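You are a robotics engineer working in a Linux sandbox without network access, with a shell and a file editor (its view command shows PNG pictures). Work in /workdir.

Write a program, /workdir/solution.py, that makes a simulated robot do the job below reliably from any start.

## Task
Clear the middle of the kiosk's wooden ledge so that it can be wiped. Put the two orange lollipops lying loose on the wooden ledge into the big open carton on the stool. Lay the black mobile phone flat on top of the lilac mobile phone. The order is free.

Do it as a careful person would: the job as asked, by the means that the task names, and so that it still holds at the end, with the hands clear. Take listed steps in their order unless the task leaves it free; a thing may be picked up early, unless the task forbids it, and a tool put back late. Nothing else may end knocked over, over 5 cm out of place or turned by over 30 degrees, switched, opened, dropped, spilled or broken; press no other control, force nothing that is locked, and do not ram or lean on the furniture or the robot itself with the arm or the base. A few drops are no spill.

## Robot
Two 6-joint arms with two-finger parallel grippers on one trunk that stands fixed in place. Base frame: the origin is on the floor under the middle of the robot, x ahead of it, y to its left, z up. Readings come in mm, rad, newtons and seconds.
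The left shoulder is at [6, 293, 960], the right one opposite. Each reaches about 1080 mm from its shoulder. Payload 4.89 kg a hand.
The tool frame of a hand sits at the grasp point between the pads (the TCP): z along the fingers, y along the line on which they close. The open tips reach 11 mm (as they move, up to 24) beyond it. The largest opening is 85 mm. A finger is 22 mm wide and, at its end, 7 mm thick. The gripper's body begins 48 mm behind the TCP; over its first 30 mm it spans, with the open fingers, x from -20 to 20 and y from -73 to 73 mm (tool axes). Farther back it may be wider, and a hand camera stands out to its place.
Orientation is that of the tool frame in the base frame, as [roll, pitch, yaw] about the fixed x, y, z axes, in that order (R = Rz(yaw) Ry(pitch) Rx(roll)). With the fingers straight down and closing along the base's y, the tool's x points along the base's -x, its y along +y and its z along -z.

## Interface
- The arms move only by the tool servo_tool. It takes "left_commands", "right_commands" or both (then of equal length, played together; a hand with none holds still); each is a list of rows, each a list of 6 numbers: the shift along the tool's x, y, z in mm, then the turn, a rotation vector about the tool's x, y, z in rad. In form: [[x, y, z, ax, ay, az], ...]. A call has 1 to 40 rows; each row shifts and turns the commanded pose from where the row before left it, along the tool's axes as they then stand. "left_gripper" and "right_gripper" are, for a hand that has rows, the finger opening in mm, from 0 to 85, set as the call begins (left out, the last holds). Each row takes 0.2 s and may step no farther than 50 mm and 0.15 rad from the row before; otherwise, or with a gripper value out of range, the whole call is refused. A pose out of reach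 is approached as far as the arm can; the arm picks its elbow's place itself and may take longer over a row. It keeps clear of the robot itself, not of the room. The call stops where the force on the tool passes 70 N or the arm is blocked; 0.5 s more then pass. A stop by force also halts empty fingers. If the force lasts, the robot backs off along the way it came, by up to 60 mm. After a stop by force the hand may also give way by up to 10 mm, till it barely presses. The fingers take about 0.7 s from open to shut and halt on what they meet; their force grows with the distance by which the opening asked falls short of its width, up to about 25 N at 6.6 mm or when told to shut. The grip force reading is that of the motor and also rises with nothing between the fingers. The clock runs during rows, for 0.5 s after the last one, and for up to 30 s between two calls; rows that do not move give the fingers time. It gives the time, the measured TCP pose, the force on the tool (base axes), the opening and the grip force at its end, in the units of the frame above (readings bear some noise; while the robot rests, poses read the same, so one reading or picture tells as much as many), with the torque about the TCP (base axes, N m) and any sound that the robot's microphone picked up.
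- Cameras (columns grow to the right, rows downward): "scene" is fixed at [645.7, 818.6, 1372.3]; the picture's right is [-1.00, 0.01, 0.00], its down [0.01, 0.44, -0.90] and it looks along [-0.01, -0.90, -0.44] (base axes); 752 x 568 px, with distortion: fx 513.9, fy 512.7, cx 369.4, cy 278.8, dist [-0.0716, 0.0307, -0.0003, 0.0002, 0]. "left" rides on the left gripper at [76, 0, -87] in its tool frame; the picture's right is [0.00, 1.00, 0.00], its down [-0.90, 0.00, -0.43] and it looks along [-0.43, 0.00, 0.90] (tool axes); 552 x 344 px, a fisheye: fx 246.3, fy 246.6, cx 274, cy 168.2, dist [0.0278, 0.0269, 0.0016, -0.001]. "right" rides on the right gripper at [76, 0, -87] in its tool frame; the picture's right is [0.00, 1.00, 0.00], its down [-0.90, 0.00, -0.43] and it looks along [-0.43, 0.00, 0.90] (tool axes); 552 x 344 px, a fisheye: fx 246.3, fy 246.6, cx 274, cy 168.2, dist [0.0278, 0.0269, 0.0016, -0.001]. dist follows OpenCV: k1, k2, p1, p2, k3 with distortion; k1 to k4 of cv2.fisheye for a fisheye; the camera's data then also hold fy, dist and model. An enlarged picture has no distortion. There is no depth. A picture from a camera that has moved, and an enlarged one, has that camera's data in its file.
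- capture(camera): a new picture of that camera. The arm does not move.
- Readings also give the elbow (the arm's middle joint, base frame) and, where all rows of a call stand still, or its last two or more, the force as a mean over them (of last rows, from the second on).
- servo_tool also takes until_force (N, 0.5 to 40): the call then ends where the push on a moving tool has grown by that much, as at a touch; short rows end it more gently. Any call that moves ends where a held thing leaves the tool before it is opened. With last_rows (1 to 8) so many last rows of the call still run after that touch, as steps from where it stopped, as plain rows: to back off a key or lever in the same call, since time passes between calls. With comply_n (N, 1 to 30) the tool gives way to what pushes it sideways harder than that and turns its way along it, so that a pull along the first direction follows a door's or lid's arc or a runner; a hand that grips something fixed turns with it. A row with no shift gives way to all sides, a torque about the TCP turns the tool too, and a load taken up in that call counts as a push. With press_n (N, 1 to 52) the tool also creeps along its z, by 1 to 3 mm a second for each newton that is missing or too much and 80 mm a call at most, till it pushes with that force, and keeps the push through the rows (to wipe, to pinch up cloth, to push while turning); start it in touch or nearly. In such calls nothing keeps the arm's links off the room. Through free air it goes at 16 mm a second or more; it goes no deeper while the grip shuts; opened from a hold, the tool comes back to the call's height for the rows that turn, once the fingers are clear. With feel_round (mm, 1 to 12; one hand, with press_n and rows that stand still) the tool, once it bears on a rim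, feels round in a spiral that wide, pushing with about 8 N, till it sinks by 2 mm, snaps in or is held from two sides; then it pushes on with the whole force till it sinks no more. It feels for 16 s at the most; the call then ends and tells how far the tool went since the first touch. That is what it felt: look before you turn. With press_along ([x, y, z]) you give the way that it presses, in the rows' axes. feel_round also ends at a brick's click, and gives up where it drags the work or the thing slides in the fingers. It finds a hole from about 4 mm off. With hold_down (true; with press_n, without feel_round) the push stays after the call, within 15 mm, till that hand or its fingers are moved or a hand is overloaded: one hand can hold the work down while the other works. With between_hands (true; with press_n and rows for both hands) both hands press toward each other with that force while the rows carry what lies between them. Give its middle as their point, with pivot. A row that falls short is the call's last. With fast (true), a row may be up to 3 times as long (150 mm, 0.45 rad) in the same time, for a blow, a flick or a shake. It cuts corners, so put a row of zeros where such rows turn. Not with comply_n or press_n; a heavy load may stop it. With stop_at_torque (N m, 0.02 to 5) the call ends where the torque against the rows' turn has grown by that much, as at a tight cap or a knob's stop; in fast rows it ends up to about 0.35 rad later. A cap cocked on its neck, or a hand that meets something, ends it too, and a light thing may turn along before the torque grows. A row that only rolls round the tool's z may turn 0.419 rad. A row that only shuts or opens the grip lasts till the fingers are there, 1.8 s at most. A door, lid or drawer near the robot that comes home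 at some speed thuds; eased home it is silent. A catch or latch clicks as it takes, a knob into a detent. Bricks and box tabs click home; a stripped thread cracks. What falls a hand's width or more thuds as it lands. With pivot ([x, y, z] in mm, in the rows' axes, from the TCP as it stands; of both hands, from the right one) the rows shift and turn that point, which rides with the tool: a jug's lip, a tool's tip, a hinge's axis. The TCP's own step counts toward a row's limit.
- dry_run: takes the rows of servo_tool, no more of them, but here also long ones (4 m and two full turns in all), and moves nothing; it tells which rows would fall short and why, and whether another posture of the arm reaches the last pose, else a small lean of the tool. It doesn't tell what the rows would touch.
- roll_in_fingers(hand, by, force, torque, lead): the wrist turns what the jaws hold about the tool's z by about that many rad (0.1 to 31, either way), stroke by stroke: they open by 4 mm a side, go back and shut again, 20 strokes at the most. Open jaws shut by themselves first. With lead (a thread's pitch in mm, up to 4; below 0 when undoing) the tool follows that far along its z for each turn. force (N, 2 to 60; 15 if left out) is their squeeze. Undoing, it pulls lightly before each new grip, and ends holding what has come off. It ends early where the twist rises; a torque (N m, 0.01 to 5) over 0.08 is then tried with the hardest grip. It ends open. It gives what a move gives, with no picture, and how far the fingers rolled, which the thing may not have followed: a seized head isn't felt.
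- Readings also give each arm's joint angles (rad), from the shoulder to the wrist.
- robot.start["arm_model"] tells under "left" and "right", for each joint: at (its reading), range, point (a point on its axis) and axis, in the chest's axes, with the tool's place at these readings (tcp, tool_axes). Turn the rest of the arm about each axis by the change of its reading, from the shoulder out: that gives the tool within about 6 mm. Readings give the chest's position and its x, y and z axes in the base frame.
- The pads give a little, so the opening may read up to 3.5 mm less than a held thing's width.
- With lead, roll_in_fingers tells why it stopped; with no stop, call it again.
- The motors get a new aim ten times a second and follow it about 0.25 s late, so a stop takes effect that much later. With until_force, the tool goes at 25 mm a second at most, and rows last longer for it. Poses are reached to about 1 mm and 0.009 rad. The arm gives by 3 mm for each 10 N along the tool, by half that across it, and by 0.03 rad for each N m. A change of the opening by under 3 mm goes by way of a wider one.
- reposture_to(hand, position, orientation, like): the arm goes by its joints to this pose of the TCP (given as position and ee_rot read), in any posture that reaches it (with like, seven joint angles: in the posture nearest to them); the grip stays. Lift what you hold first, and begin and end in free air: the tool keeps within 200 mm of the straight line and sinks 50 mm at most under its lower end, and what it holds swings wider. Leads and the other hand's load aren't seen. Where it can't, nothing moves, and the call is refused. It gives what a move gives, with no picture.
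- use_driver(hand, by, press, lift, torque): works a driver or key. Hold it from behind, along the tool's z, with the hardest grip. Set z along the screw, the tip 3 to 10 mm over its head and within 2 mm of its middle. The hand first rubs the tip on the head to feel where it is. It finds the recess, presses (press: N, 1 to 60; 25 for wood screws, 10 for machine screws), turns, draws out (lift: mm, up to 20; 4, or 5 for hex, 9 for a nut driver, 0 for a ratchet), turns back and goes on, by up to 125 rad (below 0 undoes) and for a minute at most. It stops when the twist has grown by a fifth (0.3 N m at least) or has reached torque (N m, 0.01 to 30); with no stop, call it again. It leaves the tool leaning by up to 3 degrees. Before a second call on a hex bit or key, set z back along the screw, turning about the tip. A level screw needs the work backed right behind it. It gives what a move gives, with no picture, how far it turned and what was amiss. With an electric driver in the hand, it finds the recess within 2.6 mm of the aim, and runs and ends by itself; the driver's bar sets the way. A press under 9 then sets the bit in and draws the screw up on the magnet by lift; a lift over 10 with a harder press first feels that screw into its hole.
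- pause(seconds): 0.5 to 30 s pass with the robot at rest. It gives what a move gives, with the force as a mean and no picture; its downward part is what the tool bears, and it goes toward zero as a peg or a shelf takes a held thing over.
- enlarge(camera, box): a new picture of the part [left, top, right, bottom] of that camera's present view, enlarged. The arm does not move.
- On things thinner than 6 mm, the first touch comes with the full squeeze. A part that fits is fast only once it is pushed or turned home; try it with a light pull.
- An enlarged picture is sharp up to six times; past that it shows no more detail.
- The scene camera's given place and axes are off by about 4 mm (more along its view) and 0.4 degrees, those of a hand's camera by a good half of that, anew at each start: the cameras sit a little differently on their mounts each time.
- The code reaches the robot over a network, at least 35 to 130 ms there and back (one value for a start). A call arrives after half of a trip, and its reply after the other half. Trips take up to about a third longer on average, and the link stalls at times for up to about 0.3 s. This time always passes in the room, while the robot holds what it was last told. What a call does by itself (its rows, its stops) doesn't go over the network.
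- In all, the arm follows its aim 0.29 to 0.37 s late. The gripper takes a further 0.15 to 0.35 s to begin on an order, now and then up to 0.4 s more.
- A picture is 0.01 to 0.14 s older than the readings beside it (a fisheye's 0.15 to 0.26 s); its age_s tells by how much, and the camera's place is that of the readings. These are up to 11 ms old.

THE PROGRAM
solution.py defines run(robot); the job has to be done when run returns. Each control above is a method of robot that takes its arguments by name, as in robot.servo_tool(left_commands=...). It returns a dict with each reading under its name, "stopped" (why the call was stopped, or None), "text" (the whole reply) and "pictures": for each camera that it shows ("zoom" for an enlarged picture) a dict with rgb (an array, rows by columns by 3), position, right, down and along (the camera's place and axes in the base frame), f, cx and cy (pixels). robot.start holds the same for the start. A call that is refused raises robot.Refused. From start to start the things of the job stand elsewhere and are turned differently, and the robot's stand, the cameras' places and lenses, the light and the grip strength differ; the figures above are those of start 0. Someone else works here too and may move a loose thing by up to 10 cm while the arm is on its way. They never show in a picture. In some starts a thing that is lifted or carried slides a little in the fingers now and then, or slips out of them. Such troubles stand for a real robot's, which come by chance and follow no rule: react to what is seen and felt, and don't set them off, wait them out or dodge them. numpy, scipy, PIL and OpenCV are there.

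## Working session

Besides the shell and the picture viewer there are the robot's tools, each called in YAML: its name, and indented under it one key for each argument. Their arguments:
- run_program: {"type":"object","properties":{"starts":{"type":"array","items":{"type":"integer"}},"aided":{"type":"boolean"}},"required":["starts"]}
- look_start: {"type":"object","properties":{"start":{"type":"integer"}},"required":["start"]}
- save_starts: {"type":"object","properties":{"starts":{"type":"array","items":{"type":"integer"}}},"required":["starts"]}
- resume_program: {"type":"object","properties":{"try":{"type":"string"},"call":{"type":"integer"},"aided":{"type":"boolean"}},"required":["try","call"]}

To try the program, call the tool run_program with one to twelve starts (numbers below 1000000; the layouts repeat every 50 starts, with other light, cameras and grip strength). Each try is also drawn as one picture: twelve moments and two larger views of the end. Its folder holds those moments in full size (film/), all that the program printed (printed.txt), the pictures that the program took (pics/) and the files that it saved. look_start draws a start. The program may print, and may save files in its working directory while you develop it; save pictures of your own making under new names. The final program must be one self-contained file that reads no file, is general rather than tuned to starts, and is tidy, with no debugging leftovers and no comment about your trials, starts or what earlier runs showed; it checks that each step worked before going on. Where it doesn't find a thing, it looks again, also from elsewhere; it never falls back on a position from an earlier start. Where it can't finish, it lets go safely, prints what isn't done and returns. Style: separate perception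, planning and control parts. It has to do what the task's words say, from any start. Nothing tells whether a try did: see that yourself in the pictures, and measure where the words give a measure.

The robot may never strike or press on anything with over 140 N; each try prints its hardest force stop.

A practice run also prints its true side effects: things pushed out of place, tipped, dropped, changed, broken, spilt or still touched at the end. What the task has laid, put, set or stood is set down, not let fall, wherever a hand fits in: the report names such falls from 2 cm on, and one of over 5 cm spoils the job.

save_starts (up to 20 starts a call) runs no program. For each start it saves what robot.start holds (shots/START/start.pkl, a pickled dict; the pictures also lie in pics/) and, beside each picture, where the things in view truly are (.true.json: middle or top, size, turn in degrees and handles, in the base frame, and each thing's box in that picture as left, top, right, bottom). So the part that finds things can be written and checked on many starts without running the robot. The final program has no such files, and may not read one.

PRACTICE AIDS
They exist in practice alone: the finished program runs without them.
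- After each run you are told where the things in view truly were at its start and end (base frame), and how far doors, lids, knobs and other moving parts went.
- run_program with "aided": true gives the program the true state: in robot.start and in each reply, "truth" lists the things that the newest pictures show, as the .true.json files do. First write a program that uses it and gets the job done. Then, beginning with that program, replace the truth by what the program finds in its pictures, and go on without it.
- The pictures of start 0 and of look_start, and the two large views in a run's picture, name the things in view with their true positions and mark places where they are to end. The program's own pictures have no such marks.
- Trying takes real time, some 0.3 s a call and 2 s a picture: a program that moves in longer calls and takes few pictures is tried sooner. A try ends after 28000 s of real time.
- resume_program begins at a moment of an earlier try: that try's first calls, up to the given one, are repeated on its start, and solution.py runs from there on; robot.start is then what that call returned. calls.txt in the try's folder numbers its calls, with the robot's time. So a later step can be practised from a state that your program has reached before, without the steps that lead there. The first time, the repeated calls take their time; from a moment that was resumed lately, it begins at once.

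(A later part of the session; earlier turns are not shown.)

```bash
cd /workdir && wc -l src/*.py && cat dev/build.sh && cat src/a_common.py && cat src/e_control.py
```

```text
  203 src/a_common.py
  357 src/b_perception.py
  254 src/c_planning.py
  438 src/d_plans.py
  404 src/e_control.py
 1656 total
cd /workdir; cat src/a_common.py src/b_perception.py src/c_planning.py src/d_plans.py src/e_control.py > dev/core.py; cat dev/core.py "$@" > solution.py
"""Clear the kiosk's ledge: the two orange lollipops go into the carton, the black phone onto the lilac one.

Units are mm, rad and N, in the robot's base frame unless said otherwise. Sizes and heights of the
furniture and of the things are known; where everything stands is measured with the hand cameras.
"""
import itertools
from dataclasses import dataclass, field, replace
from functools import lru_cache

import cv2
import numpy as np
from scipy.ndimage import distance_transform_edt, gaussian_filter1d
from scipy.optimize import linprog
from scipy.spatial.transform import Rotation

# ======================================================================================
# The workplace
# ======================================================================================

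DEG = np.pi / 180
UP = np.array([0.0, 0.0, 1.0])

LEDGE_Z = 930.0
LEDGE_DEPTH = 190.0
LEDGE_BARE_LENGTH = 500.0    # from the wafer box to the delivery notes
LEDGE_OPEN_LENGTH = 680.0    # from the wafer box to the rack at the left end
CARTON_SIZE = np.array([540.0, 330.0])
CARTON_RIM_Z = 992.0
CARTON_FLOOR_Z = 684.0
PHONE_SIZE = np.array([160.0, 75.0])
PHONE_THICKNESS = 9.0
LOLLIPOP_COUNT = 2
BALL_RADIUS = 14.5
STICK_RADIUS = 2.0
STICK_LENGTH = 85.0          # from the middle of the ball to the stick's end
FULL_OPENING = 85.0
FINGER_HALF_WIDTH = 11.0


def unit(angle):
    """The level unit vector(s) (x, y) at this angle."""
    return np.stack([np.cos(angle), np.sin(angle)], axis=-1)


def turned(xy, angle):
    xy = np.asarray(xy, float)
    return xy[..., :1] * unit(angle) + xy[..., 1:2] * unit(angle + np.pi / 2)


def at_height(xy, z):
    xy = np.asarray(xy, float)
    return np.concatenate([xy, np.broadcast_to(z, xy.shape[:-1])[..., None]], axis=-1)


def wrapped(angle, period=2 * np.pi):
    return (angle + period / 2) % period - period / 2


def dot(a, b):
    return np.sum(a * b, axis=-1)


def length(vector):
    return np.linalg.norm(vector, axis=-1)


def combinations(*choices):
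    """Every combination of the choices, as one flat array for each of them."""
    return [grid.ravel() for grid in np.meshgrid(*choices, indexing="ij")]


@dataclass
class Pose:
    """A tool pose, or many: position (..., 3) and axes (..., 3, 3), whose columns are x, y and z."""
    position: np.ndarray
    axes: np.ndarray

    def __getitem__(self, index):
        return Pose(self.position[index], self.axes[index])

    def __len__(self):
        return len(self.position)

    def shifted(self, by):
        return Pose(self.position + by, self.axes)

    def to_base(self, points):
        return self.position[..., None, :] + points @ np.swapaxes(self.axes, -1, -2)

    def to_tool(self, points):
        return (points - self.position) @ self.axes

    @staticmethod
    def joined(paths):
        return Pose(np.concatenate([p.position for p in paths]), np.concatenate([p.axes for p in paths]))


@dataclass
class Ledge:
    """The ledge runs along y. Its bare part begins at the blue wafer box on the right."""
    front: float
    right: float

    @property
    def back(self):
        return self.front + LEDGE_DEPTH


@dataclass
class Carton:
    centre: np.ndarray
    yaw: float               # of the long side


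@dataclass
class Phone:
    centre: np.ndarray
    yaw: float               # of the long side
    bottom: float = LEDGE_Z  # under its centre
    slope: tuple = (0.0, 0.0)

    @property
    def top(self):
        return self.bottom + PHONE_THICKNESS

    def outside(self, xy):
        """How far the point(s) lie outside its outline; below 0 within it."""
        return (np.abs(turned(xy - self.centre, -self.yaw)) - PHONE_SIZE / 2).max(axis=-1)


@dataclass
class Lollipop:
    ball: np.ndarray
    yaw: float               # from the ball along the stick
    bottom: float = LEDGE_Z

    def point(self, along):
        """The point(s) of its axis this far from the middle of the ball."""
        along = np.asarray(along, float)
        height = BALL_RADIUS - (BALL_RADIUS - STICK_RADIUS) * along / STICK_LENGTH
        return at_height(self.ball + along[..., None] * unit(self.yaw), self.bottom + height)


@dataclass
class Scene:
    """What has been seen so far."""
    carton: Carton = None
    ledge: Ledge = None
    black: Phone = None
    lilac: Phone = None
    lollipops: list = field(default_factory=list)      # on the ledge
    in_carton: list = field(default_factory=list)
    caution: float = 0.0     # added to the margins round the carton and the shelves once an arm has been blocked


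def phone_outline(centre, yaw, bottom, per_side=10):
    """Points (..., n, 3) round the lower edge of phones that lie so."""
    corners = PHONE_SIZE / 2 * [(1, 1), (-1, 1), (-1, -1), (1, -1), (1, 1)]
    ring = np.concatenate([np.linspace(a, b, per_side, endpoint=False) for a, b in zip(corners, corners[1:])])
    return at_height(np.asarray(centre)[..., None, :] + turned(ring, np.asarray(yaw)[..., None]), bottom)


def tip_reach(opening):
    """How far the fingertips reach beyond the TCP at this opening."""
    return float(np.interp(opening, [0, 10, 20, 40, 60, 75, 85], [24.0, 24.3, 24.0, 22.3, 18.6, 14.5, 11.0]))


def finger_segments(opening):
    """The fingers' links, each as the eight corners of a convex piece in the tool frame."""
    pad, tip = opening / 2, tip_reach(opening)
    knuckle = np.interp(opening, [0, 30, 85], [57, 63, 68]), np.interp(opening, [0, 30, 85], [-64, -72, -92])
    outlines = [
        (11, [(pad, tip), (pad + 7, tip), (pad + 7, tip - 37), (pad, tip - 37)]),
        (8, [(pad + 7, tip - 6), (pad + 12, tip - 6), (pad + 13, tip - 37), (pad + 7, tip - 37)]),
        (11, [(pad + 13, tip - 37), (pad + 27, tip - 45), (pad + 30, tip - 50), (pad, tip - 52)]),
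        (11, [(pad + 30, tip - 50), (pad + 18, tip - 50), (knuckle[0] - 14, knuckle[1]), knuckle]),
        (19, [(pad - 1, tip - 40), (pad + 12, tip - 41), (24, -88), (6, -80)]),
    ]
    return [np.array([(x, side * y, z) for x in (-half, half) for y, z in outline], float)
            for side in (-1, 1) for half, outline in outlines]


def box_corners(x, y, z):
    return np.array([(a, b, c) for a in x for b, c in ((y[0], z[0]), (y[1], z[0]), (y[1], z[1]), (y[0], z[1]))], float)


PALM = box_corners((-16, 16), (-42, 42), (-98, -50))
SIDE_BOX = box_corners((-56, -34), (-17, 17), (-120, -77))
CAMERA_BODY = np.array([(x, y, z) for y in (-14, 14) for x, z in ((86, -78), (97, -101), (72, -115), (60, -91))], float)


def edge_points(corners, spacing):
    """Points along the twelve edges of a piece whose corners are two rings of four."""
    edges = [(ring + i, ring + (i + 1) % 4) for ring in (0, 4) for i in range(4)] + [(i, i + 4) for i in range(4)]
    return np.concatenate([np.linspace(corners[a], corners[b], int(length(corners[b] - corners[a]) / spacing) + 2)
                           for a, b in edges])


def sphere_outline(spheres):
    """Six points on each of the spheres, which are given one (x, y, z, radius) a row."""
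    return (spheres[:, None, :3] + spheres[:, None, 3:] * np.concatenate([np.eye(3), -np.eye(3)])).reshape(-1, 3)


# ======================================================================================
# Control
# ======================================================================================

class Trouble(Exception):
    """A step did not work. The job lets go, looks again and tries anew."""


@dataclass
class Held:
    """A thing in the fingers: its outline as spheres in the tool frame, its width, and where it was taken."""
    spheres: np.ndarray
    width: float
    taken_at: Pose


class Hand:
    """Moves one arm and its gripper, and keeps their latest readings."""

    MAX_ROWS = 40
    TOUCH_FORCE = 4.0

    def __init__(self, robot, name):
        self.robot, self.name = robot, name
        self.arm = Arm(name, robot.start)
        self.held = None
        self.blocked = False                 # whether the arm met something in its last move
        self._read(robot.start)
        self.aim = self.pose
        self.camera_offset = measure_camera_offset(robot.start["pictures"][name], self.pose, self.opening)

    def _read(self, reply):
        self.pose = Pose(np.array(reply[f"{self.name}_position"], float),
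                         Rotation.from_euler("xyz", reply[f"{self.name}_ee_rot"]).as_matrix())
        self.opening = float(np.clip(reply[f"{self.name}_grip_width"], 0, FULL_OPENING))

    def _check_grip(self):
        if self.held and self.opening < 0.6 * self.held.width:
            self.held = None
            raise Trouble("the held thing slipped out of the fingers")

    def follow(self, path, opening=None, **options):
        """Go through the poses, one a row. Gives why the hand stopped short, or None."""
        if opening is not None:
            options[f"{self.name}_gripper"] = float(opening)
        for first in range(0, len(path), self.MAX_ROWS):
            poses = Pose.joined([self.aim[None], path[first:first + self.MAX_ROWS]])
            back = np.swapaxes(poses.axes[:-1], 1, 2)
            rows = np.hstack([(back @ np.diff(poses.position, axis=0)[..., None])[..., 0],
                              Rotation.from_matrix(back @ poses.axes[1:]).as_rotvec()])
            reply = self.robot.servo_tool(**{f"{self.name}_commands": rows.tolist()}, **options)
            self._read(reply)
            self._update_aim(poses[-1], reply["stopped"])
            self.blocked = "blocked" in (reply["stopped"] or "")
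            if reply["stopped"] and self.held:
                self.rest()
            self._check_grip()
            if reply["stopped"]:
                return reply["stopped"]
        return None

    def _update_aim(self, ordered, stopped):
        """Rows go on from the commanded pose, which the hand only nearly reaches."""
        miss = self.pose.position - ordered.position
        twist = Rotation.from_matrix(ordered.axes.T @ self.pose.axes).as_rotvec()
        if stopped or length(miss) > 3.0 or length(twist) > 0.02:
            self.aim = self.pose
        else:
            self.aim = Pose(ordered.position + miss / 2, ordered.axes @ Rotation.from_rotvec(twist / 2).as_matrix())

    def _go(self, plan_path):
        """Follow a path to its end. A stop that only tells that something has left the fingers is no obstacle."""
        for _ in range(3):
            stopped = self.follow(plan_path())
            if not stopped:
                return
            if "left the tool" not in stopped:
                break
        raise Trouble(f"the {self.name} hand was {stopped}")

    def move(self, pose, step=25.0):
        """Go straight to the pose."""
        self._go(lambda: straight_path(self.aim, pose, step))

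    def rise(self, height, step=25.0):
        self.move(raised(self.arm, self.aim, height), step)

    def travel(self, pose, obstacles, stay_low=False):
        """Go to the pose by a way that is free."""
        def free_path():
            problem = self.arm, self.aim, pose, self.opening, obstacles, self.held and self.held.spheres
            legs = (stay_low and plan_route(*problem, level_ways)) or plan_route(*problem, rising_ways)
            if legs is None:
                raise Trouble(f"no free way for the {self.name} hand")
            return Pose.joined([part for leg in legs for part in (leg, leg[-1:])])

        self._go(free_path)

    def lower(self, pose, beyond=4.0, force=TOUCH_FORCE, step=2.5):
        """Feel down toward the pose. Gives how far above it the hand touched, or None if it did not."""
        stopped = self.follow(straight_path(self.aim, pose.shifted(-beyond * UP), step), until_force=force)
        return self.pose.position[2] - pose.position[2] if stopped else None

    def set_fingers(self, opening):
        """Open or close the fingers and wait till they stand still."""
        if abs(self.opening - opening) < 2.0:
            return
        self.follow(self.aim[None], opening)
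        for _ in range(4):
            before = self.opening
            if abs(self.opening - opening) < 1.0:
                return
            self.rest()
            if abs(self.opening - before) < 0.6:
                return

    def release(self, opening, ease=1.5):
        """Let go of what has been set down, easing off first so that it does not spring away."""
        self.held = None
        self.rise(ease)
        self.set_fingers(min(opening, FULL_OPENING))

    def rest(self):
        self._read(self.robot.pause(seconds=0.5))
        self._check_grip()

    def look(self):
        """A picture taken once the arm has settled."""
        self.rest()
        picture = self.robot.capture(camera=self.name)["pictures"][self.name]
        view = View(picture, self.pose, self.opening, self.camera_offset)
        if self.held:
            view.hide(self.pose.to_base(sphere_outline(self.held.spheres)))
        return view


class Job:
    """The steps of the job, each checked before the next."""

    HOVER = 50.0
    MOST_STEPS = 14
    MOST_TROUBLES = 5

    def __init__(self, robot):
        self.troubles = (Trouble, robot.Refused)
        self.hands = {name: Hand(robot, name) for name in ("left", "right")}
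        self.hand = self.hands["right"]      # the one at work
        self.scene = Scene()
        self.slid_from = []                  # where the black phone lay before each stroke
        self.taken_from = []                 # where it lay before each try to take it
        self.phone_was_laid = False
        self.missed_at = []                  # where a close look did not show the thing

    # ---- Getting about and looking ---------------------------------------------------

    def use(self, name):
        """Work with this hand, with the other one out of its way."""
        if self.hand is not self.hands[name]:
            self.park()
            self.hand = self.hands[name]

    def park(self):
        self.hand.travel(parking_pose(self.hand.arm, self.hand.aim), obstacles_of(self.scene))
        return True

    def views_from(self, places):
        """Look down from one place after the other, as far as the camera can get there."""
        hand = self.hand
        for place in places:
            obstacles = obstacles_of(self.scene)
            pose = plan_view(hand.arm, hand.aim, np.array(place, float), obstacles)
            if pose is not None:
                hand.travel(pose, obstacles)
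                if not hand.held:
                    hand.set_fingers(FULL_OPENING)
                yield hand.look()

    def locate_furniture(self):
        scene = self.scene
        self.use("left")
        places = (660, 50, 1330), (560, 120, 1360), (620, -40, 1300)
        scene.carton = next(filter(None, map(find_carton, self.views_from(places))), None)
        if scene.carton is None:
            raise Trouble("the carton was not found")
        places = at_height(scene.carton.centre + [(340, -40), (300, -120), (300, 60)], LEDGE_Z + 280)
        scene.ledge = next(filter(None, map(find_ledge, self.views_from(places))), None)
        if scene.ledge is None:
            raise Trouble("the ledge was not found")
        return True

    def survey_carton(self, enough):
        """Look into the carton, and from other places for as long as something is missing."""
        scene = self.scene
        spots = scene.carton.centre + turned([(130, 0), (60, 50), (150, -40), (-60, 0)], scene.carton.yaw)
        for view in self.views_from(at_height(spots, CARTON_RIM_Z + np.array([260, 190, 190, 190]))):
            scene.carton = refit_carton(view, scene.carton) or find_carton(view) or scene.carton
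            if not self.hand.held:           # a load hides the floor
                scene.in_carton = find_lollipops(view, floor_grid(scene.carton), CARTON_FLOOR_Z)
            if enough():
                return True
        return False

    def survey_ledge(self, middle, enough):
        """Look at the ledge this far from its right end, and from other places for as long as something is missing."""
        scene, ledge = self.scene, self.scene.ledge
        offsets = np.array([(50, 0, 260), (50, 110, 220), (50, -70, 220), (0, 40, 310)])
        for view in self.views_from(offsets + (ledge.front, ledge.right + middle, LEDGE_Z)):
            scene.lollipops = find_lollipops(view, ledge_grid(ledge), LEDGE_Z)
            scene.lilac = find_lilac_phone(view, ledge) or scene.lilac
            scene.black = find_black_phone(view, ledge, scene.lilac)
            if enough():
                return True
        return False

    # ---- Taking hold and letting go --------------------------------------------------

    def come_down(self, pose, opening, clear_above, in_place, tolerance=4.0):
        """Feel down to the pose, looking before and after whether the thing is still in place.

        If a new survey leads back to where such a look missed the thing, the survey is believed.
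        Gives how far above the pose the fingers touched.
        """
        hand = self.hand
        confirmed = any(length(place - pose.position) < 8.0 for place in self.missed_at)
        hand.travel(raised(hand.arm, pose, self.HOVER), obstacles_of(self.scene))
        hand.set_fingers(opening)
        if confirmed or in_place(hand.look()):
            hand.move(raised(hand.arm, pose, clear_above + 8), step=12.0)
            touch = hand.lower(pose) or 0.0
            if touch > tolerance:
                raise Trouble("a finger came down on something")
            if confirmed or in_place(hand.look()):
                return touch
        self.missed_at.append(pose.position)
        raise Trouble("the thing is no longer where it was seen")

    def take(self, grasp, height, outline, in_place):
        """Close the fingers on a thing of this height, with their tips just off the ledge."""
        hand = self.hand
        closing_reach = max(0.0, lowest_tip(grasp.pose.axes, grasp.opening) - lowest_tip(grasp.pose.axes, grasp.width))
        touch = self.come_down(grasp.pose.shifted(-(closing_reach + TIP_GAP) * UP), grasp.opening, height, in_place)
        hand.move(grasp.pose.shifted(touch * UP))
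        hand.set_fingers(0.0)
        if not max(grasp.width - 6.0, grasp.width / 2) < hand.opening < grasp.width + 4.0:
            hand.set_fingers(grasp.opening)
            raise Trouble("the fingers did not close on the thing")
        hand.held = Held(as_load(outline, hand.pose), hand.opening, hand.aim)

    def let_go(self):
        """Put back whatever is held, and lift the fingers clear."""
        hand = self.hand
        if hand.pose.position[2] < LEDGE_Z:
            hand.rise(CARTON_RIM_Z + 70 - hand.pose.position[2])
        if hand.held:
            hand.travel(raised(hand.arm, hand.held.taken_at, PHONE_LIFT), obstacles_of(self.scene),
                        stay_low=hand.pose.position[2] < CARTON_RIM_Z)
            hand.lower(hand.held.taken_at)
            hand.release(hand.opening + RELEASE_GAP)
        if hand.pose.position[2] < LEDGE_Z + 60:
            hand.rise(30.0, step=10.0)

    # ---- Lollipops -------------------------------------------------------------------

    def lollipop_step(self):
        """Put one more lollipop into the carton. Gives True once both are seen to lie there."""
        def all_seen():
            return len(scene.lollipops) + len(scene.in_carton) >= LOLLIPOP_COUNT

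        scene = self.scene
        self.use("left")
        self.survey_carton(lambda: True)
        if not (self.survey_ledge(370, all_seen) or scene.lollipops or self.survey_carton(all_seen)):
            raise Trouble("a lollipop is neither on the ledge nor in the carton")
        if not scene.lollipops:
            return True
        self.take_lollipop()
        self.lay_lollipop()
        return False

    def take_lollipop(self):
        scene = self.scene
        for hand in self.hands.values():
            options = [(*plan_lollipop_grasp(hand.arm, hand.aim, one, scene), one) for one in scene.lollipops]
            _, grasp, lollipop = min(options, key=lambda option: option[0])
            if grasp is not None:
                self.use(hand.name)
                self.take(grasp, 2 * BALL_RADIUS, lollipop_spheres(lollipop),
                          lambda view: shows_lollipop(view, lollipop))
                scene.lollipops = [other for other in scene.lollipops if other is not lollipop]
                return
        raise Trouble("no hand can get at a lollipop")

    def lay_lollipop(self):
        """Set the held lollipop down on the carton's floor. If the carton is not as expected, it is surveyed anew."""
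        hand, scene = self.hand, self.scene
        blocked = []
        for just_surveyed in (False, True, True):
            laying = plan_lollipop_laying(hand.arm, hand.aim, hand.opening, hand.held.spheres, scene, blocked)
            if laying is None:
                break
            above = laying.shifted((CARTON_RIM_Z - CARTON_FLOOR_Z + 40) * UP)
            hand.travel(above, obstacles_of(scene))
            if just_surveyed or shows_carton(hand.look(), scene.carton):
                touch = hand.lower(laying, beyond=-25.0, force=20.0, step=10.0) or hand.lower(laying, beyond=15.0)
                if touch is not None and touch < 12.0:
                    hand.release(hand.opening + RELEASE_GAP)
                    hand.rise(30.0, step=10.0)
                    hand.move(above, step=32.0)
                    return
                blocked.append(laying.position)
                hand.move(above, step=32.0)
            self.survey_carton(lambda: True)
        raise Trouble("the hand did not get down to the carton's floor")

    # ---- The phone -------------------------------------------------------------------

    def phone_step(self):
        """Slide or carry the black phone once. Gives True once it is seen to lie on the lilac one.

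        If it only got there by slipping out of the fingers, it is laid anew where the hand can take it.
        """
        scene = self.scene
        self.use("right")
        if not self.survey_ledge(150, lambda: scene.black and scene.lilac):
            raise Trouble("a phone was not found")
        stacked = lies_on(scene.black, scene.lilac)
        if stacked and self.phone_was_laid:
            return True
        failures_here = sum(length(earlier.centre - scene.black.centre) < 8.0 for earlier in self.taken_from)
        plan = plan_phone_step(self.hands["right"].arm, self.hands["left"].arm, scene, self.slid_from,
                               slide_first=failures_here >= 2)
        if isinstance(plan, Carry):
            self.carry_phone(plan.grasp, plan.laying)
        elif stacked:
            return True
        elif isinstance(plan, Stroke):
            self.slide_phone(plan)
        else:
            raise Trouble("the black phone cannot be brought onto the lilac one")
        return False

    def slide_phone(self, stroke):
        self.use(stroke.arm.name)
        hand, phone = self.hand, self.scene.black
        propped = 2 * (phone.bottom - LEDGE_Z)
        touch = self.come_down(stroke.path[0], stroke.opening, propped, lambda view: shows_phone(view, phone),
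                               tolerance=propped + 4.0)
        self.slid_from.append(phone)
        hand.follow(stroke.path[[0, 0, 0, *range(len(stroke.path)), -1]].shifted(touch * UP),
                    press_n=14.0, press_along=(-UP @ hand.aim.axes).tolist())
        hand.aim = hand.pose
        self.scene.black = None
        hand.rise(15.0, step=5.0)

    def carry_phone(self, grasp, laying):
        hand, scene, phone = self.hand, self.scene, self.scene.black
        self.taken_from.append(phone)
        self.take(grasp, PHONE_THICKNESS, phone_spheres(phone), lambda view: shows_phone(view, phone))
        scene.black = None
        hand.rise(LEDGE_Z + PHONE_LIFT - phone.bottom, step=8.0)
        hand.travel(laying.above, obstacles_of(scene), stay_low=True)
        if lilac_phone_has_moved(hand.look(), scene.ledge, scene.lilac):
            raise Trouble("the lilac phone is no longer where it was seen")
        if hand.lower(laying.pose, beyond=8.0, force=5.0) is None:
            raise Trouble("the lilac phone was not felt under the black one")
        hand.release(PHONE_RELEASE_OPENING, ease=0.3)
        self.phone_was_laid = True
        hand.rise(35.0, step=7.0)

    # ---- The whole -------------------------------------------------------------------

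    def persist(self, step):
        """Repeat the step, each time with an empty hand, till it says that it is done or has failed too often.

        The margins grow after the arm has been blocked, and shrink back after setbacks of other kinds.
        """
        troubles = 0
        for _ in range(self.MOST_STEPS):
            try:
                self.let_go()
                if step():
                    return True
            except self.troubles as trouble:
                print(f"Setback: {trouble}")
                self.scene.caution = self.scene.caution + 4.0 if self.hand.blocked else self.scene.caution / 2
                troubles += 1
                if troubles == self.MOST_TROUBLES:
                    break
        return False

    def do(self):
        """Do the job, and give the list of what is not done."""
        undone = {"both orange lollipops are to lie in the carton": self.lollipop_step,
                  "the black phone is to lie on the lilac phone": self.phone_step}
        if self.persist(self.locate_furniture):
            for _ in range(2):       # one part may have been in the way of the other
                undone = {part: step for part, step in undone.items() if not self.persist(step)}
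        self.persist(self.park)
        return list(undone)


def run(robot):
    undone = Job(robot).do()
    print("Not done: " + "; ".join(undone) if undone else "Done: the middle of the ledge is clear.")
```

```bash
cd /workdir && cat src/b_perception.py
```

```text
# ======================================================================================
# Perception
# ======================================================================================

class View:
    """A picture of a hand's fisheye camera, with the parts that the hand and its load hide masked out."""

    def __init__(self, picture, tool, opening, camera_offset=(0.0, 0.0, 0.0)):
        self.picture = picture
        self.position = picture["position"] + tool.axes @ camera_offset
        self.axes = np.array([picture["right"], picture["down"], picture["along"]], float)
        self.rgb = np.asarray(picture["rgb"], np.float32)
        rows, columns = np.indices(self.rgb.shape[:2])
        self.free = (np.hypot(columns - picture["cx"], rows - picture["cy"]) < 1.13 * picture["f"]).astype(np.uint8)
        for piece in finger_segments(opening) + [PALM]:
            self.hide(tool.to_base(edge_points(piece, 8.0)))

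    def hide(self, points, border=7):
        """Mask the convex outline of these points."""
        outline = cv2.convexHull(self.project(points).round().astype(np.int32))
        cv2.fillConvexPoly(self.free, outline, 0)
        cv2.polylines(self.free, [outline], True, 0, 2 * border)

    def project(self, points):
        """The pixels (..., 2) at which points (..., 3) appear."""
        seen = (points - self.position) @ self.axes.T
        radius = np.maximum(length(seen[..., :2]), 1e-9)
        angle = np.arctan2(radius, seen[..., 2])
        spread = angle * np.polyval([*self.picture["dist"][::-1], 1.0], np.minimum(angle, 1.5) ** 2)
        return (seen[..., :2] * (spread / radius)[..., None] * (self.picture["f"], self.picture["fy"])
                + (self.picture["cx"], self.picture["cy"]))

    def sample(self, points):
        """The colours at the points (..., 3), and which of them are in sight."""
        pixels = self.project(points).astype(np.float32).reshape(len(points), -1, 2)
        colours = cv2.remap(self.rgb, pixels, None, cv2.INTER_LINEAR, borderMode=cv2.BORDER_REPLICATE)
        seen = cv2.remap(self.free, pixels, None, cv2.INTER_NEAREST) > 0
        return Colours(*np.moveaxis(colours.reshape(points.shape) + 1.0, -1, 0), seen.reshape(points.shape[:-1]))


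@dataclass
class Colours:
    """Sampled colours. They are told apart by ratios, which hold in any light."""
    red: np.ndarray
    green: np.ndarray
    blue: np.ndarray
    seen: np.ndarray

    @property
    def wooden(self):
        return self.seen & (self.red > 1.3 * self.green + 12) & (self.green > self.blue)

    @property
    def pale(self):
        return self.seen & (self.blue > 0.72 * self.red) & (self.green > 100)

    @property
    def overexposed(self):
        return self.seen & (np.minimum(self.red, self.green) > 225)

    @property
    def buff(self):
        return self.overexposed | (self.seen & (self.red > 1.08 * self.blue) & (self.red < 1.45 * self.green))

    @property
    def lilac(self):
        return self.pale & (self.red + self.blue > 2.1 * self.green) & (self.blue > 0.97 * self.green)

    @property
    def dark(self):
        return self.seen & ~self.wooden & (self.green <= 100)

    @property
    def orange(self):
        hue = (self.green - self.blue) / np.maximum(self.red - self.blue, 1.0)
        return self.seen & (hue > 0.22) & ((hue < 0.8) | self.overexposed) & (self.red > 1.12 * self.blue)

    @property
    def blue_or_green(self):
        return self.seen & (np.maximum(self.green, self.blue) > 1.15 * self.red + 5)


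def measure_camera_offset(picture, tool, opening):
    """How far the camera sits from its given place (tool axes), judged by the open fingertips' light flanks."""
    view = View(picture, tool, opening)
    inner, outer = opening / 2 + 1.8, opening / 2 + 7.3
    root, end = tip_reach(opening) - 37.5, tip_reach(opening) - 2.5
    borders = [((inner, root + 2), (inner, end - 3), 8, (1, 0)), ((outer, root + 2), (outer, end - 14), 8, (-1, 0)),
               ((inner + 1.5, root), (outer - 1.5, root), 4, (0, 1.5)),
               ((inner + 1.5, end), (outer - 1.5, end), 2, (0, -1.5))]
    marks = np.array([[(FINGER_HALF_WIDTH, side * y, z), (0, side * inward[0], inward[1])] for side in (-1, 1)
                      for first, last, count, inward in borders for y, z in np.linspace(first, last, count)])
    offset = np.zeros(3)
    for step, count, width in ((1.5, 7, 1.5), (0.5, 3, 0.8), (0.15, 4, 0.6)):
        offsets = offset + np.stack(combinations(*[np.arange(-count, count + 1) * step] * 3), axis=-1)
        inside, outside = (view.sample(tool.to_base(marks[:, 0] + depth * marks[:, 1] - offsets[:, None])).blue
                           for depth in (width, -width))
        offset = offsets[((inside - outside) / (inside + outside + 40)).mean(axis=1).argmax()]
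    return offset


MAP_STEP = 2.0


def level_grid(x_range, y_range):
    """The points (rows, columns, 2) of a map whose rows run along x and whose columns along y."""
    return np.stack(np.meshgrid(np.arange(*x_range, MAP_STEP), np.arange(*y_range, MAP_STEP), indexing="ij"), axis=-1)


def match_rectangle(grid, evidence, size, yaws, weight):
    """The centre, yaw and score of the rectangle that suits the evidence best.

    The weight of a point is a function of how far it lies outside the rectangle's outline.
    """
    reach = MAP_STEP * (length(size) / 2 // MAP_STEP + 6)
    offsets = level_grid((-reach, reach + 1), (-reach, reach + 1))
    matches = []
    for yaw in yaws:
        kernel = weight((np.abs(turned(offsets, -yaw)) - size / 2).max(axis=-1)).astype(np.float32)
        scores = cv2.filter2D(evidence.astype(np.float32), -1, kernel / kernel[kernel > 0].sum(),
                              borderType=cv2.BORDER_CONSTANT)
        matches.append((grid.reshape(-1, 2)[scores.argmax()], yaw, scores.max()))
    return max(matches, key=lambda match: match[2])


@dataclass
class BoxFit:
    centre: np.ndarray
    yaw: float
    in_sight: float          # length of the outline that the view shows
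    borne_out: np.ndarray    # for each of the four sides, the length along which an edge was found


def fit_box(view, centre, yaw, size, heights, feature, tilt=(0.0, 0.0)):
    """Fit the outline of an upright box to where the feature rises on the way out of it."""
    normals = unit(np.arange(4) * np.pi / 2)
    spans = [np.arange(6 - half, half - 5, 4.0) for half in np.tile(size[::-1] / 2, 2)]
    side = np.concatenate([np.full(len(span), index) for index, span in enumerate(spans)])
    along = np.concatenate(spans)
    outline = normals[side] * size / 2 + along[:, None] * normals[(side + 1) % 4]
    for reach, tolerance in ((12.0, 3.0), (7.0, 1.5), (5.0, 1.0)):
        points, outward = centre + turned(outline, yaw), turned(normals[side], yaw)
        z = np.where(dot(view.position[:2] - points, outward) > 0, *heights) + (points - centre) @ tilt
        offsets = np.arange(-reach - 3, reach + 3.1, 0.25)
        colours = view.sample(at_height(points[:, None] + offsets[:, None] * outward[:, None], z[:, None]))
        slope = gaussian_filter1d(feature(colours), 4.0, axis=1, order=1)
        peak = np.where(np.abs(offsets) <= reach, slope, -np.inf).argmax(axis=1)
        near_peak = np.abs(offsets - offsets[peak, None]) <= 3.0
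        clear = ((slope * near_peak).sum(axis=1) > 14.0) & np.all(colours.seen | ~near_peak, axis=1)
        effect, miss = at_height(outward, -along / 50)[clear], offsets[peak][clear]
        change = np.zeros(3)
        for _ in range(8):
            trust = 1 / (1 + ((miss - effect @ change) / tolerance) ** 2)
            change = np.linalg.solve((effect.T * trust) @ effect + 0.05 * np.eye(3), (effect.T * trust) @ miss)
        centre, yaw = centre + change[:2], yaw + change[2] / 50
    on_edge = side[clear][np.abs(miss - effect @ change) < 2.5]
    return BoxFit(centre, yaw, 4.0 * colours.seen.all(axis=1).sum(), 4.0 * np.bincount(on_edge, minlength=4))


# ---- The furniture -------------------------------------------------------------------

def fit_rim(view, carton):
    return fit_box(view, carton.centre, carton.yaw, CARTON_SIZE, (CARTON_RIM_Z,) * 2,
                   lambda colours: -(colours.red + colours.green) / 2)


def refit_carton(view, carton):
    """The exact place of a carton that stands within about a centimetre of this one, or None."""
    fit = fit_rim(view, carton)
    far, left, _, right = fit.borne_out
    return Carton(fit.centre, fit.yaw) if far > 150 and left + right > 120 else None


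def find_carton(view):
    """The carton, by the light cut edge of its rim."""
    grid = level_grid((200, 1000), (-350, 450))
    colours = view.sample(at_height(grid, CARTON_RIM_Z))
    ridges = cv2.morphologyEx(colours.green, cv2.MORPH_TOPHAT, np.ones((15, 15), np.uint8))
    centre, yaw, _ = match_rectangle(grid, np.minimum(ridges, 50.0) * colours.buff, CARTON_SIZE,
                                     np.arange(-40, 41, 1.5) * DEG, lambda outside: np.abs(outside + 4) < 5)
    return refit_carton(view, Carton(centre, yaw))


def shows_carton(view, carton):
    """Whether the part of the rim that is in sight lies where it is expected."""
    fit = fit_rim(view, carton)
    return fit.borne_out.sum() > 0.58 * fit.in_sight


def find_ledge(view):
    """The ledge, as a band of red wood of the known depth that ends at the foot of the wafer box."""
    grid = level_grid((700, 1250), (-500, 400))
    colours = view.sample(at_height(grid, LEDGE_Z))
    share = (colours.wooden & (colours.red > 1.7 * colours.green) & (colours.red > 80)).mean(axis=1)
    rows = round(LEDGE_DEPTH / MAP_STEP)
    rise = gaussian_filter1d(share, 1.5, order=1)
    band = np.convolve(share, np.ones(rows) / rows, "valid")[:-1]
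    first = int(np.argmax(band + rise[:-rows] - rise[rows:]))
    printed = cv2.morphologyEx(colours.blue_or_green[first + 15:first + rows - 15].astype(np.uint8),
                               cv2.MORPH_OPEN, np.ones((25, 3), np.uint8))
    foot = [grid[0, np.flatnonzero(row)[-1], 1] + 2.5 * MAP_STEP for row in printed if row.any()]
    return Ledge(grid[first, 0, 0], float(np.median(foot))) if band[first] > 0.15 and len(foot) > 45 else None


def ledge_grid(ledge, beyond=0.0):
    return level_grid((ledge.front - beyond, ledge.back + beyond), (ledge.right, ledge.right + LEDGE_OPEN_LENGTH))


def floor_grid(carton):
    long, wide = CARTON_SIZE / 2 - 10
    return carton.centre + turned(level_grid((-long, long), (-wide, wide)), carton.yaw)


# ---- The phones ----------------------------------------------------------------------

def match_phone(grid, evidence):
    centre, yaw, score = match_rectangle(grid, evidence, PHONE_SIZE, np.arange(-90, 90, 3) * DEG,
                                         lambda outside: np.select([outside < 0, outside < 8], [1.0, -0.5]))
    return Phone(centre, yaw) if score > 0.4 else None


def fit_phone(view, phone):
    """The exact place of a phone that lies within about a centimetre of this one, or None."""
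    fit = fit_box(view, phone.centre, phone.yaw, PHONE_SIZE, (phone.bottom + 1, phone.top - 1),
                  lambda colours: colours.red - colours.green, phone.slope)
    found = fit.borne_out.sum() > max(60.0, 0.4 * fit.in_sight)
    return replace(phone, centre=fit.centre, yaw=fit.yaw) if found else None


def find_lilac_phone(view, ledge):
    grid = ledge_grid(ledge, 40.0)
    colours = view.sample(at_height(grid, LEDGE_Z + PHONE_THICKNESS))
    washed_out = colours.pale & colours.overexposed & (grid[..., 1] < ledge.right + LEDGE_BARE_LENGTH)
    evidence = np.select([colours.lilac, washed_out, colours.pale, colours.wooden], [1.0, 0.8, 0.2, -1.0])
    rough = match_phone(grid, evidence)
    return rough and fit_phone(view, rough)


def settled(phone, beneath):
    """The phone at the height and slope at which it rests: on the ledge, on the other phone, or leaning on that."""
    points = np.concatenate([phone_outline(one.centre, one.yaw, 0.0, 40)[:, :2] for one in (phone, beneath)]
                            + [phone.centre[None]])
    outside = np.stack([phone.outside(points), beneath.outside(points)])
    under, shared = outside[0] < 0.1, outside.max(axis=0) < 0.1
    if not np.any(shared & (outside.min(axis=0) < -3.0)):
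        return Phone(phone.centre, phone.yaw)
    *slope, height = linprog([0, 0, 1], -at_height(points[under] - phone.centre, 1.0),
                             -PHONE_THICKNESS * shared[under], bounds=[(-0.3, 0.3), (-0.3, 0.3), (0, None)]).x
    return Phone(phone.centre, phone.yaw, LEDGE_Z + height, tuple(slope))


def find_black_phone(view, ledge, lilac):
    grid = ledge_grid(ledge, -4.0)
    colours = view.sample(at_height(grid, LEDGE_Z + PHONE_THICKNESS / 2))
    phone = match_phone(grid, np.select([colours.wooden | colours.lilac, colours.dark, colours.pale], [-1.0, 1.0, 0.1]))
    for _ in range(2):
        phone = phone and fit_phone(view, settled(phone, lilac) if lilac else phone)
    return phone


def shows_phone(view, phone):
    seen = fit_phone(view, phone)
    return seen is not None and length(seen.centre - phone.centre) < 8.0 and abs(seen.yaw - phone.yaw) < 5 * DEG


def lilac_phone_has_moved(view, ledge, lilac):
    """Whether lilac shows beside the place where that phone was seen, or wood within it."""
    grid = ledge_grid(ledge)
    colours = view.sample(at_height(grid, lilac.top))
    outside = lilac.outside(grid)
    wrong = (colours.lilac & (outside > 10) & (outside < 110)) | (colours.wooden & (outside < -10))
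    return np.count_nonzero(wrong) * MAP_STEP ** 2 > 800


# ---- The lollipops -------------------------------------------------------------------

def orange_glows(colours):
    """Two measures that are high on the wrapper: one sets it off from paper, one from wood in a bright picture."""
    return np.stack([colours.red - colours.blue / 2, colours.red + (colours.green - colours.blue) * 0.8])


def mean_of_seen(values, seen):
    """The mean along the last axis. Where less than half is in sight, the rest counts as nothing."""
    return (values * seen).sum(axis=-1) / np.maximum(seen.sum(axis=-1), seen.shape[-1] / 2)


def sample_rings(view, middles, radii):
    """The colours (n, 20, radii) on circles that face the camera, round the middles (n, 3)."""
    sight = (middles - view.position) / length(middles - view.position)[:, None]
    right = np.cross(sight, view.axes[1])
    right /= length(right)[:, None]
    circle = unit(np.arange(20) * 18 * DEG) @ np.stack([right, np.cross(sight, right)], axis=1)
    return view.sample(middles[:, None, None] + circle[:, :, None] * radii[:, None])


def ball_contrasts(view, middles):
    """How much balls at these places (n, 3) stand out in each direction (n, 20), and where that is in sight."""
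    colours = sample_rings(view, middles, BALL_RADIUS + np.arange(-5.0, 6.0, 2.0))
    inside, outside = (half.mean(axis=-1) for half in np.split(orange_glows(colours), 2, axis=-1))
    return np.clip(1 - outside / np.maximum(inside, 1), -0.5, 0.5).max(axis=0), colours.seen.all(axis=-1)


def shows_ball(view, middle, least_green=0.0):
    """Whether there is a bright orange ball here, which stands out nearly all round."""
    contrasts, seen = ball_contrasts(view, middle[None])
    wrapper = sample_rings(view, middle[None], np.array([4.0, 8.0, 11.0]))
    return (seen.mean() > 0.35 and np.percentile(contrasts[seen], 30) > 0.16
            and wrapper.orange[wrapper.seen].mean() > 0.6 and np.median(wrapper.green[wrapper.seen]) > least_green)


def stick_scores(view, balls, yaws, bottom):
    """How much sticks that run so from these balls (n, 2) stand out as thin yellow lines."""
    along = np.linspace(28, STICK_LENGTH - 2, 14)
    axis = Lollipop(balls[:, None], yaws[:, None], bottom).point(along)
    aside = at_height(unit(yaws + np.pi / 2), 0.0)[:, None, None] * np.array([-1.0, 1.0, -5.0, 5.0])[:, None]
    colours = view.sample(axis[:, :, None] + aside)
    yellow = colours.green - colours.blue
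    ridge = (yellow[..., :2].mean(axis=-1) - yellow[..., 2:].max(axis=-1)) / (colours.red[..., 0] + 30)
    return mean_of_seen(np.clip(ridge, 0.0, 0.7), colours.seen.all(axis=-1))


def fit_lollipop(view, lollipop, steps):
    """The lollipop shifted and turned by up to three of each step to suit the view, and its stick's score."""
    for step in steps:
        x, y, turn = combinations(*[np.arange(-3, 4) * step] * 3)
        balls, yaws = lollipop.ball + np.stack([x, y], axis=-1), lollipop.yaw + turn / 60
        ball = mean_of_seen(*ball_contrasts(view, at_height(balls, lollipop.bottom + BALL_RADIUS)))
        stick = stick_scores(view, balls, yaws, lollipop.bottom)
        best = np.argmax(ball + stick / 2)
        lollipop = replace(lollipop, ball=balls[best], yaw=yaws[best])
    return lollipop, stick[best]


def find_lollipops(view, grid, bottom):
    """The orange lollipops that lie at this height, with their balls within the map."""
    colours = view.sample(at_height(grid, bottom + BALL_RADIUS))
    glow, ground = orange_glows(colours).mean(axis=0), np.median(np.append(colours.green[colours.seen], 0.0))
    blobs = (cv2.GaussianBlur(glow, (0, 0), 3.5) - cv2.GaussianBlur(glow, (0, 0), 10.0)) * colours.seen
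    peaks = (blobs == cv2.dilate(blobs, np.ones((9, 9)))) & (blobs > 8.0)
    yaws = np.arange(0, 360, 2) * DEG
    found = []
    for peak in grid[peaks][np.argsort(-blobs[peaks])[:40]]:
        yaw = yaws[stick_scores(view, np.tile(peak, (len(yaws), 1)), yaws, bottom).argmax()]
        lollipop, stick = fit_lollipop(view, Lollipop(peak, yaw, bottom), (2.5, 1.0, 0.4))
        new = all(length(lollipop.ball - other.ball) > 1.5 * BALL_RADIUS for other in found)
        blur = length(lollipop.point(0.0) - view.position) / 250      # from afar the stick is thinner than a pixel
        if new and stick * max(blur, 1.0) > 0.14 and shows_ball(view, lollipop.point(0.0), 1.25 * ground):
            found.append(lollipop)
    return found


def shows_lollipop(view, lollipop):
    """Whether the lollipop is still in its place. The fingers may hide either its ball or its stick."""
    lollipop, stick = fit_lollipop(view, lollipop, (1.2,))
    return stick > 0.22 or shows_ball(view, lollipop.point(0.0))
```

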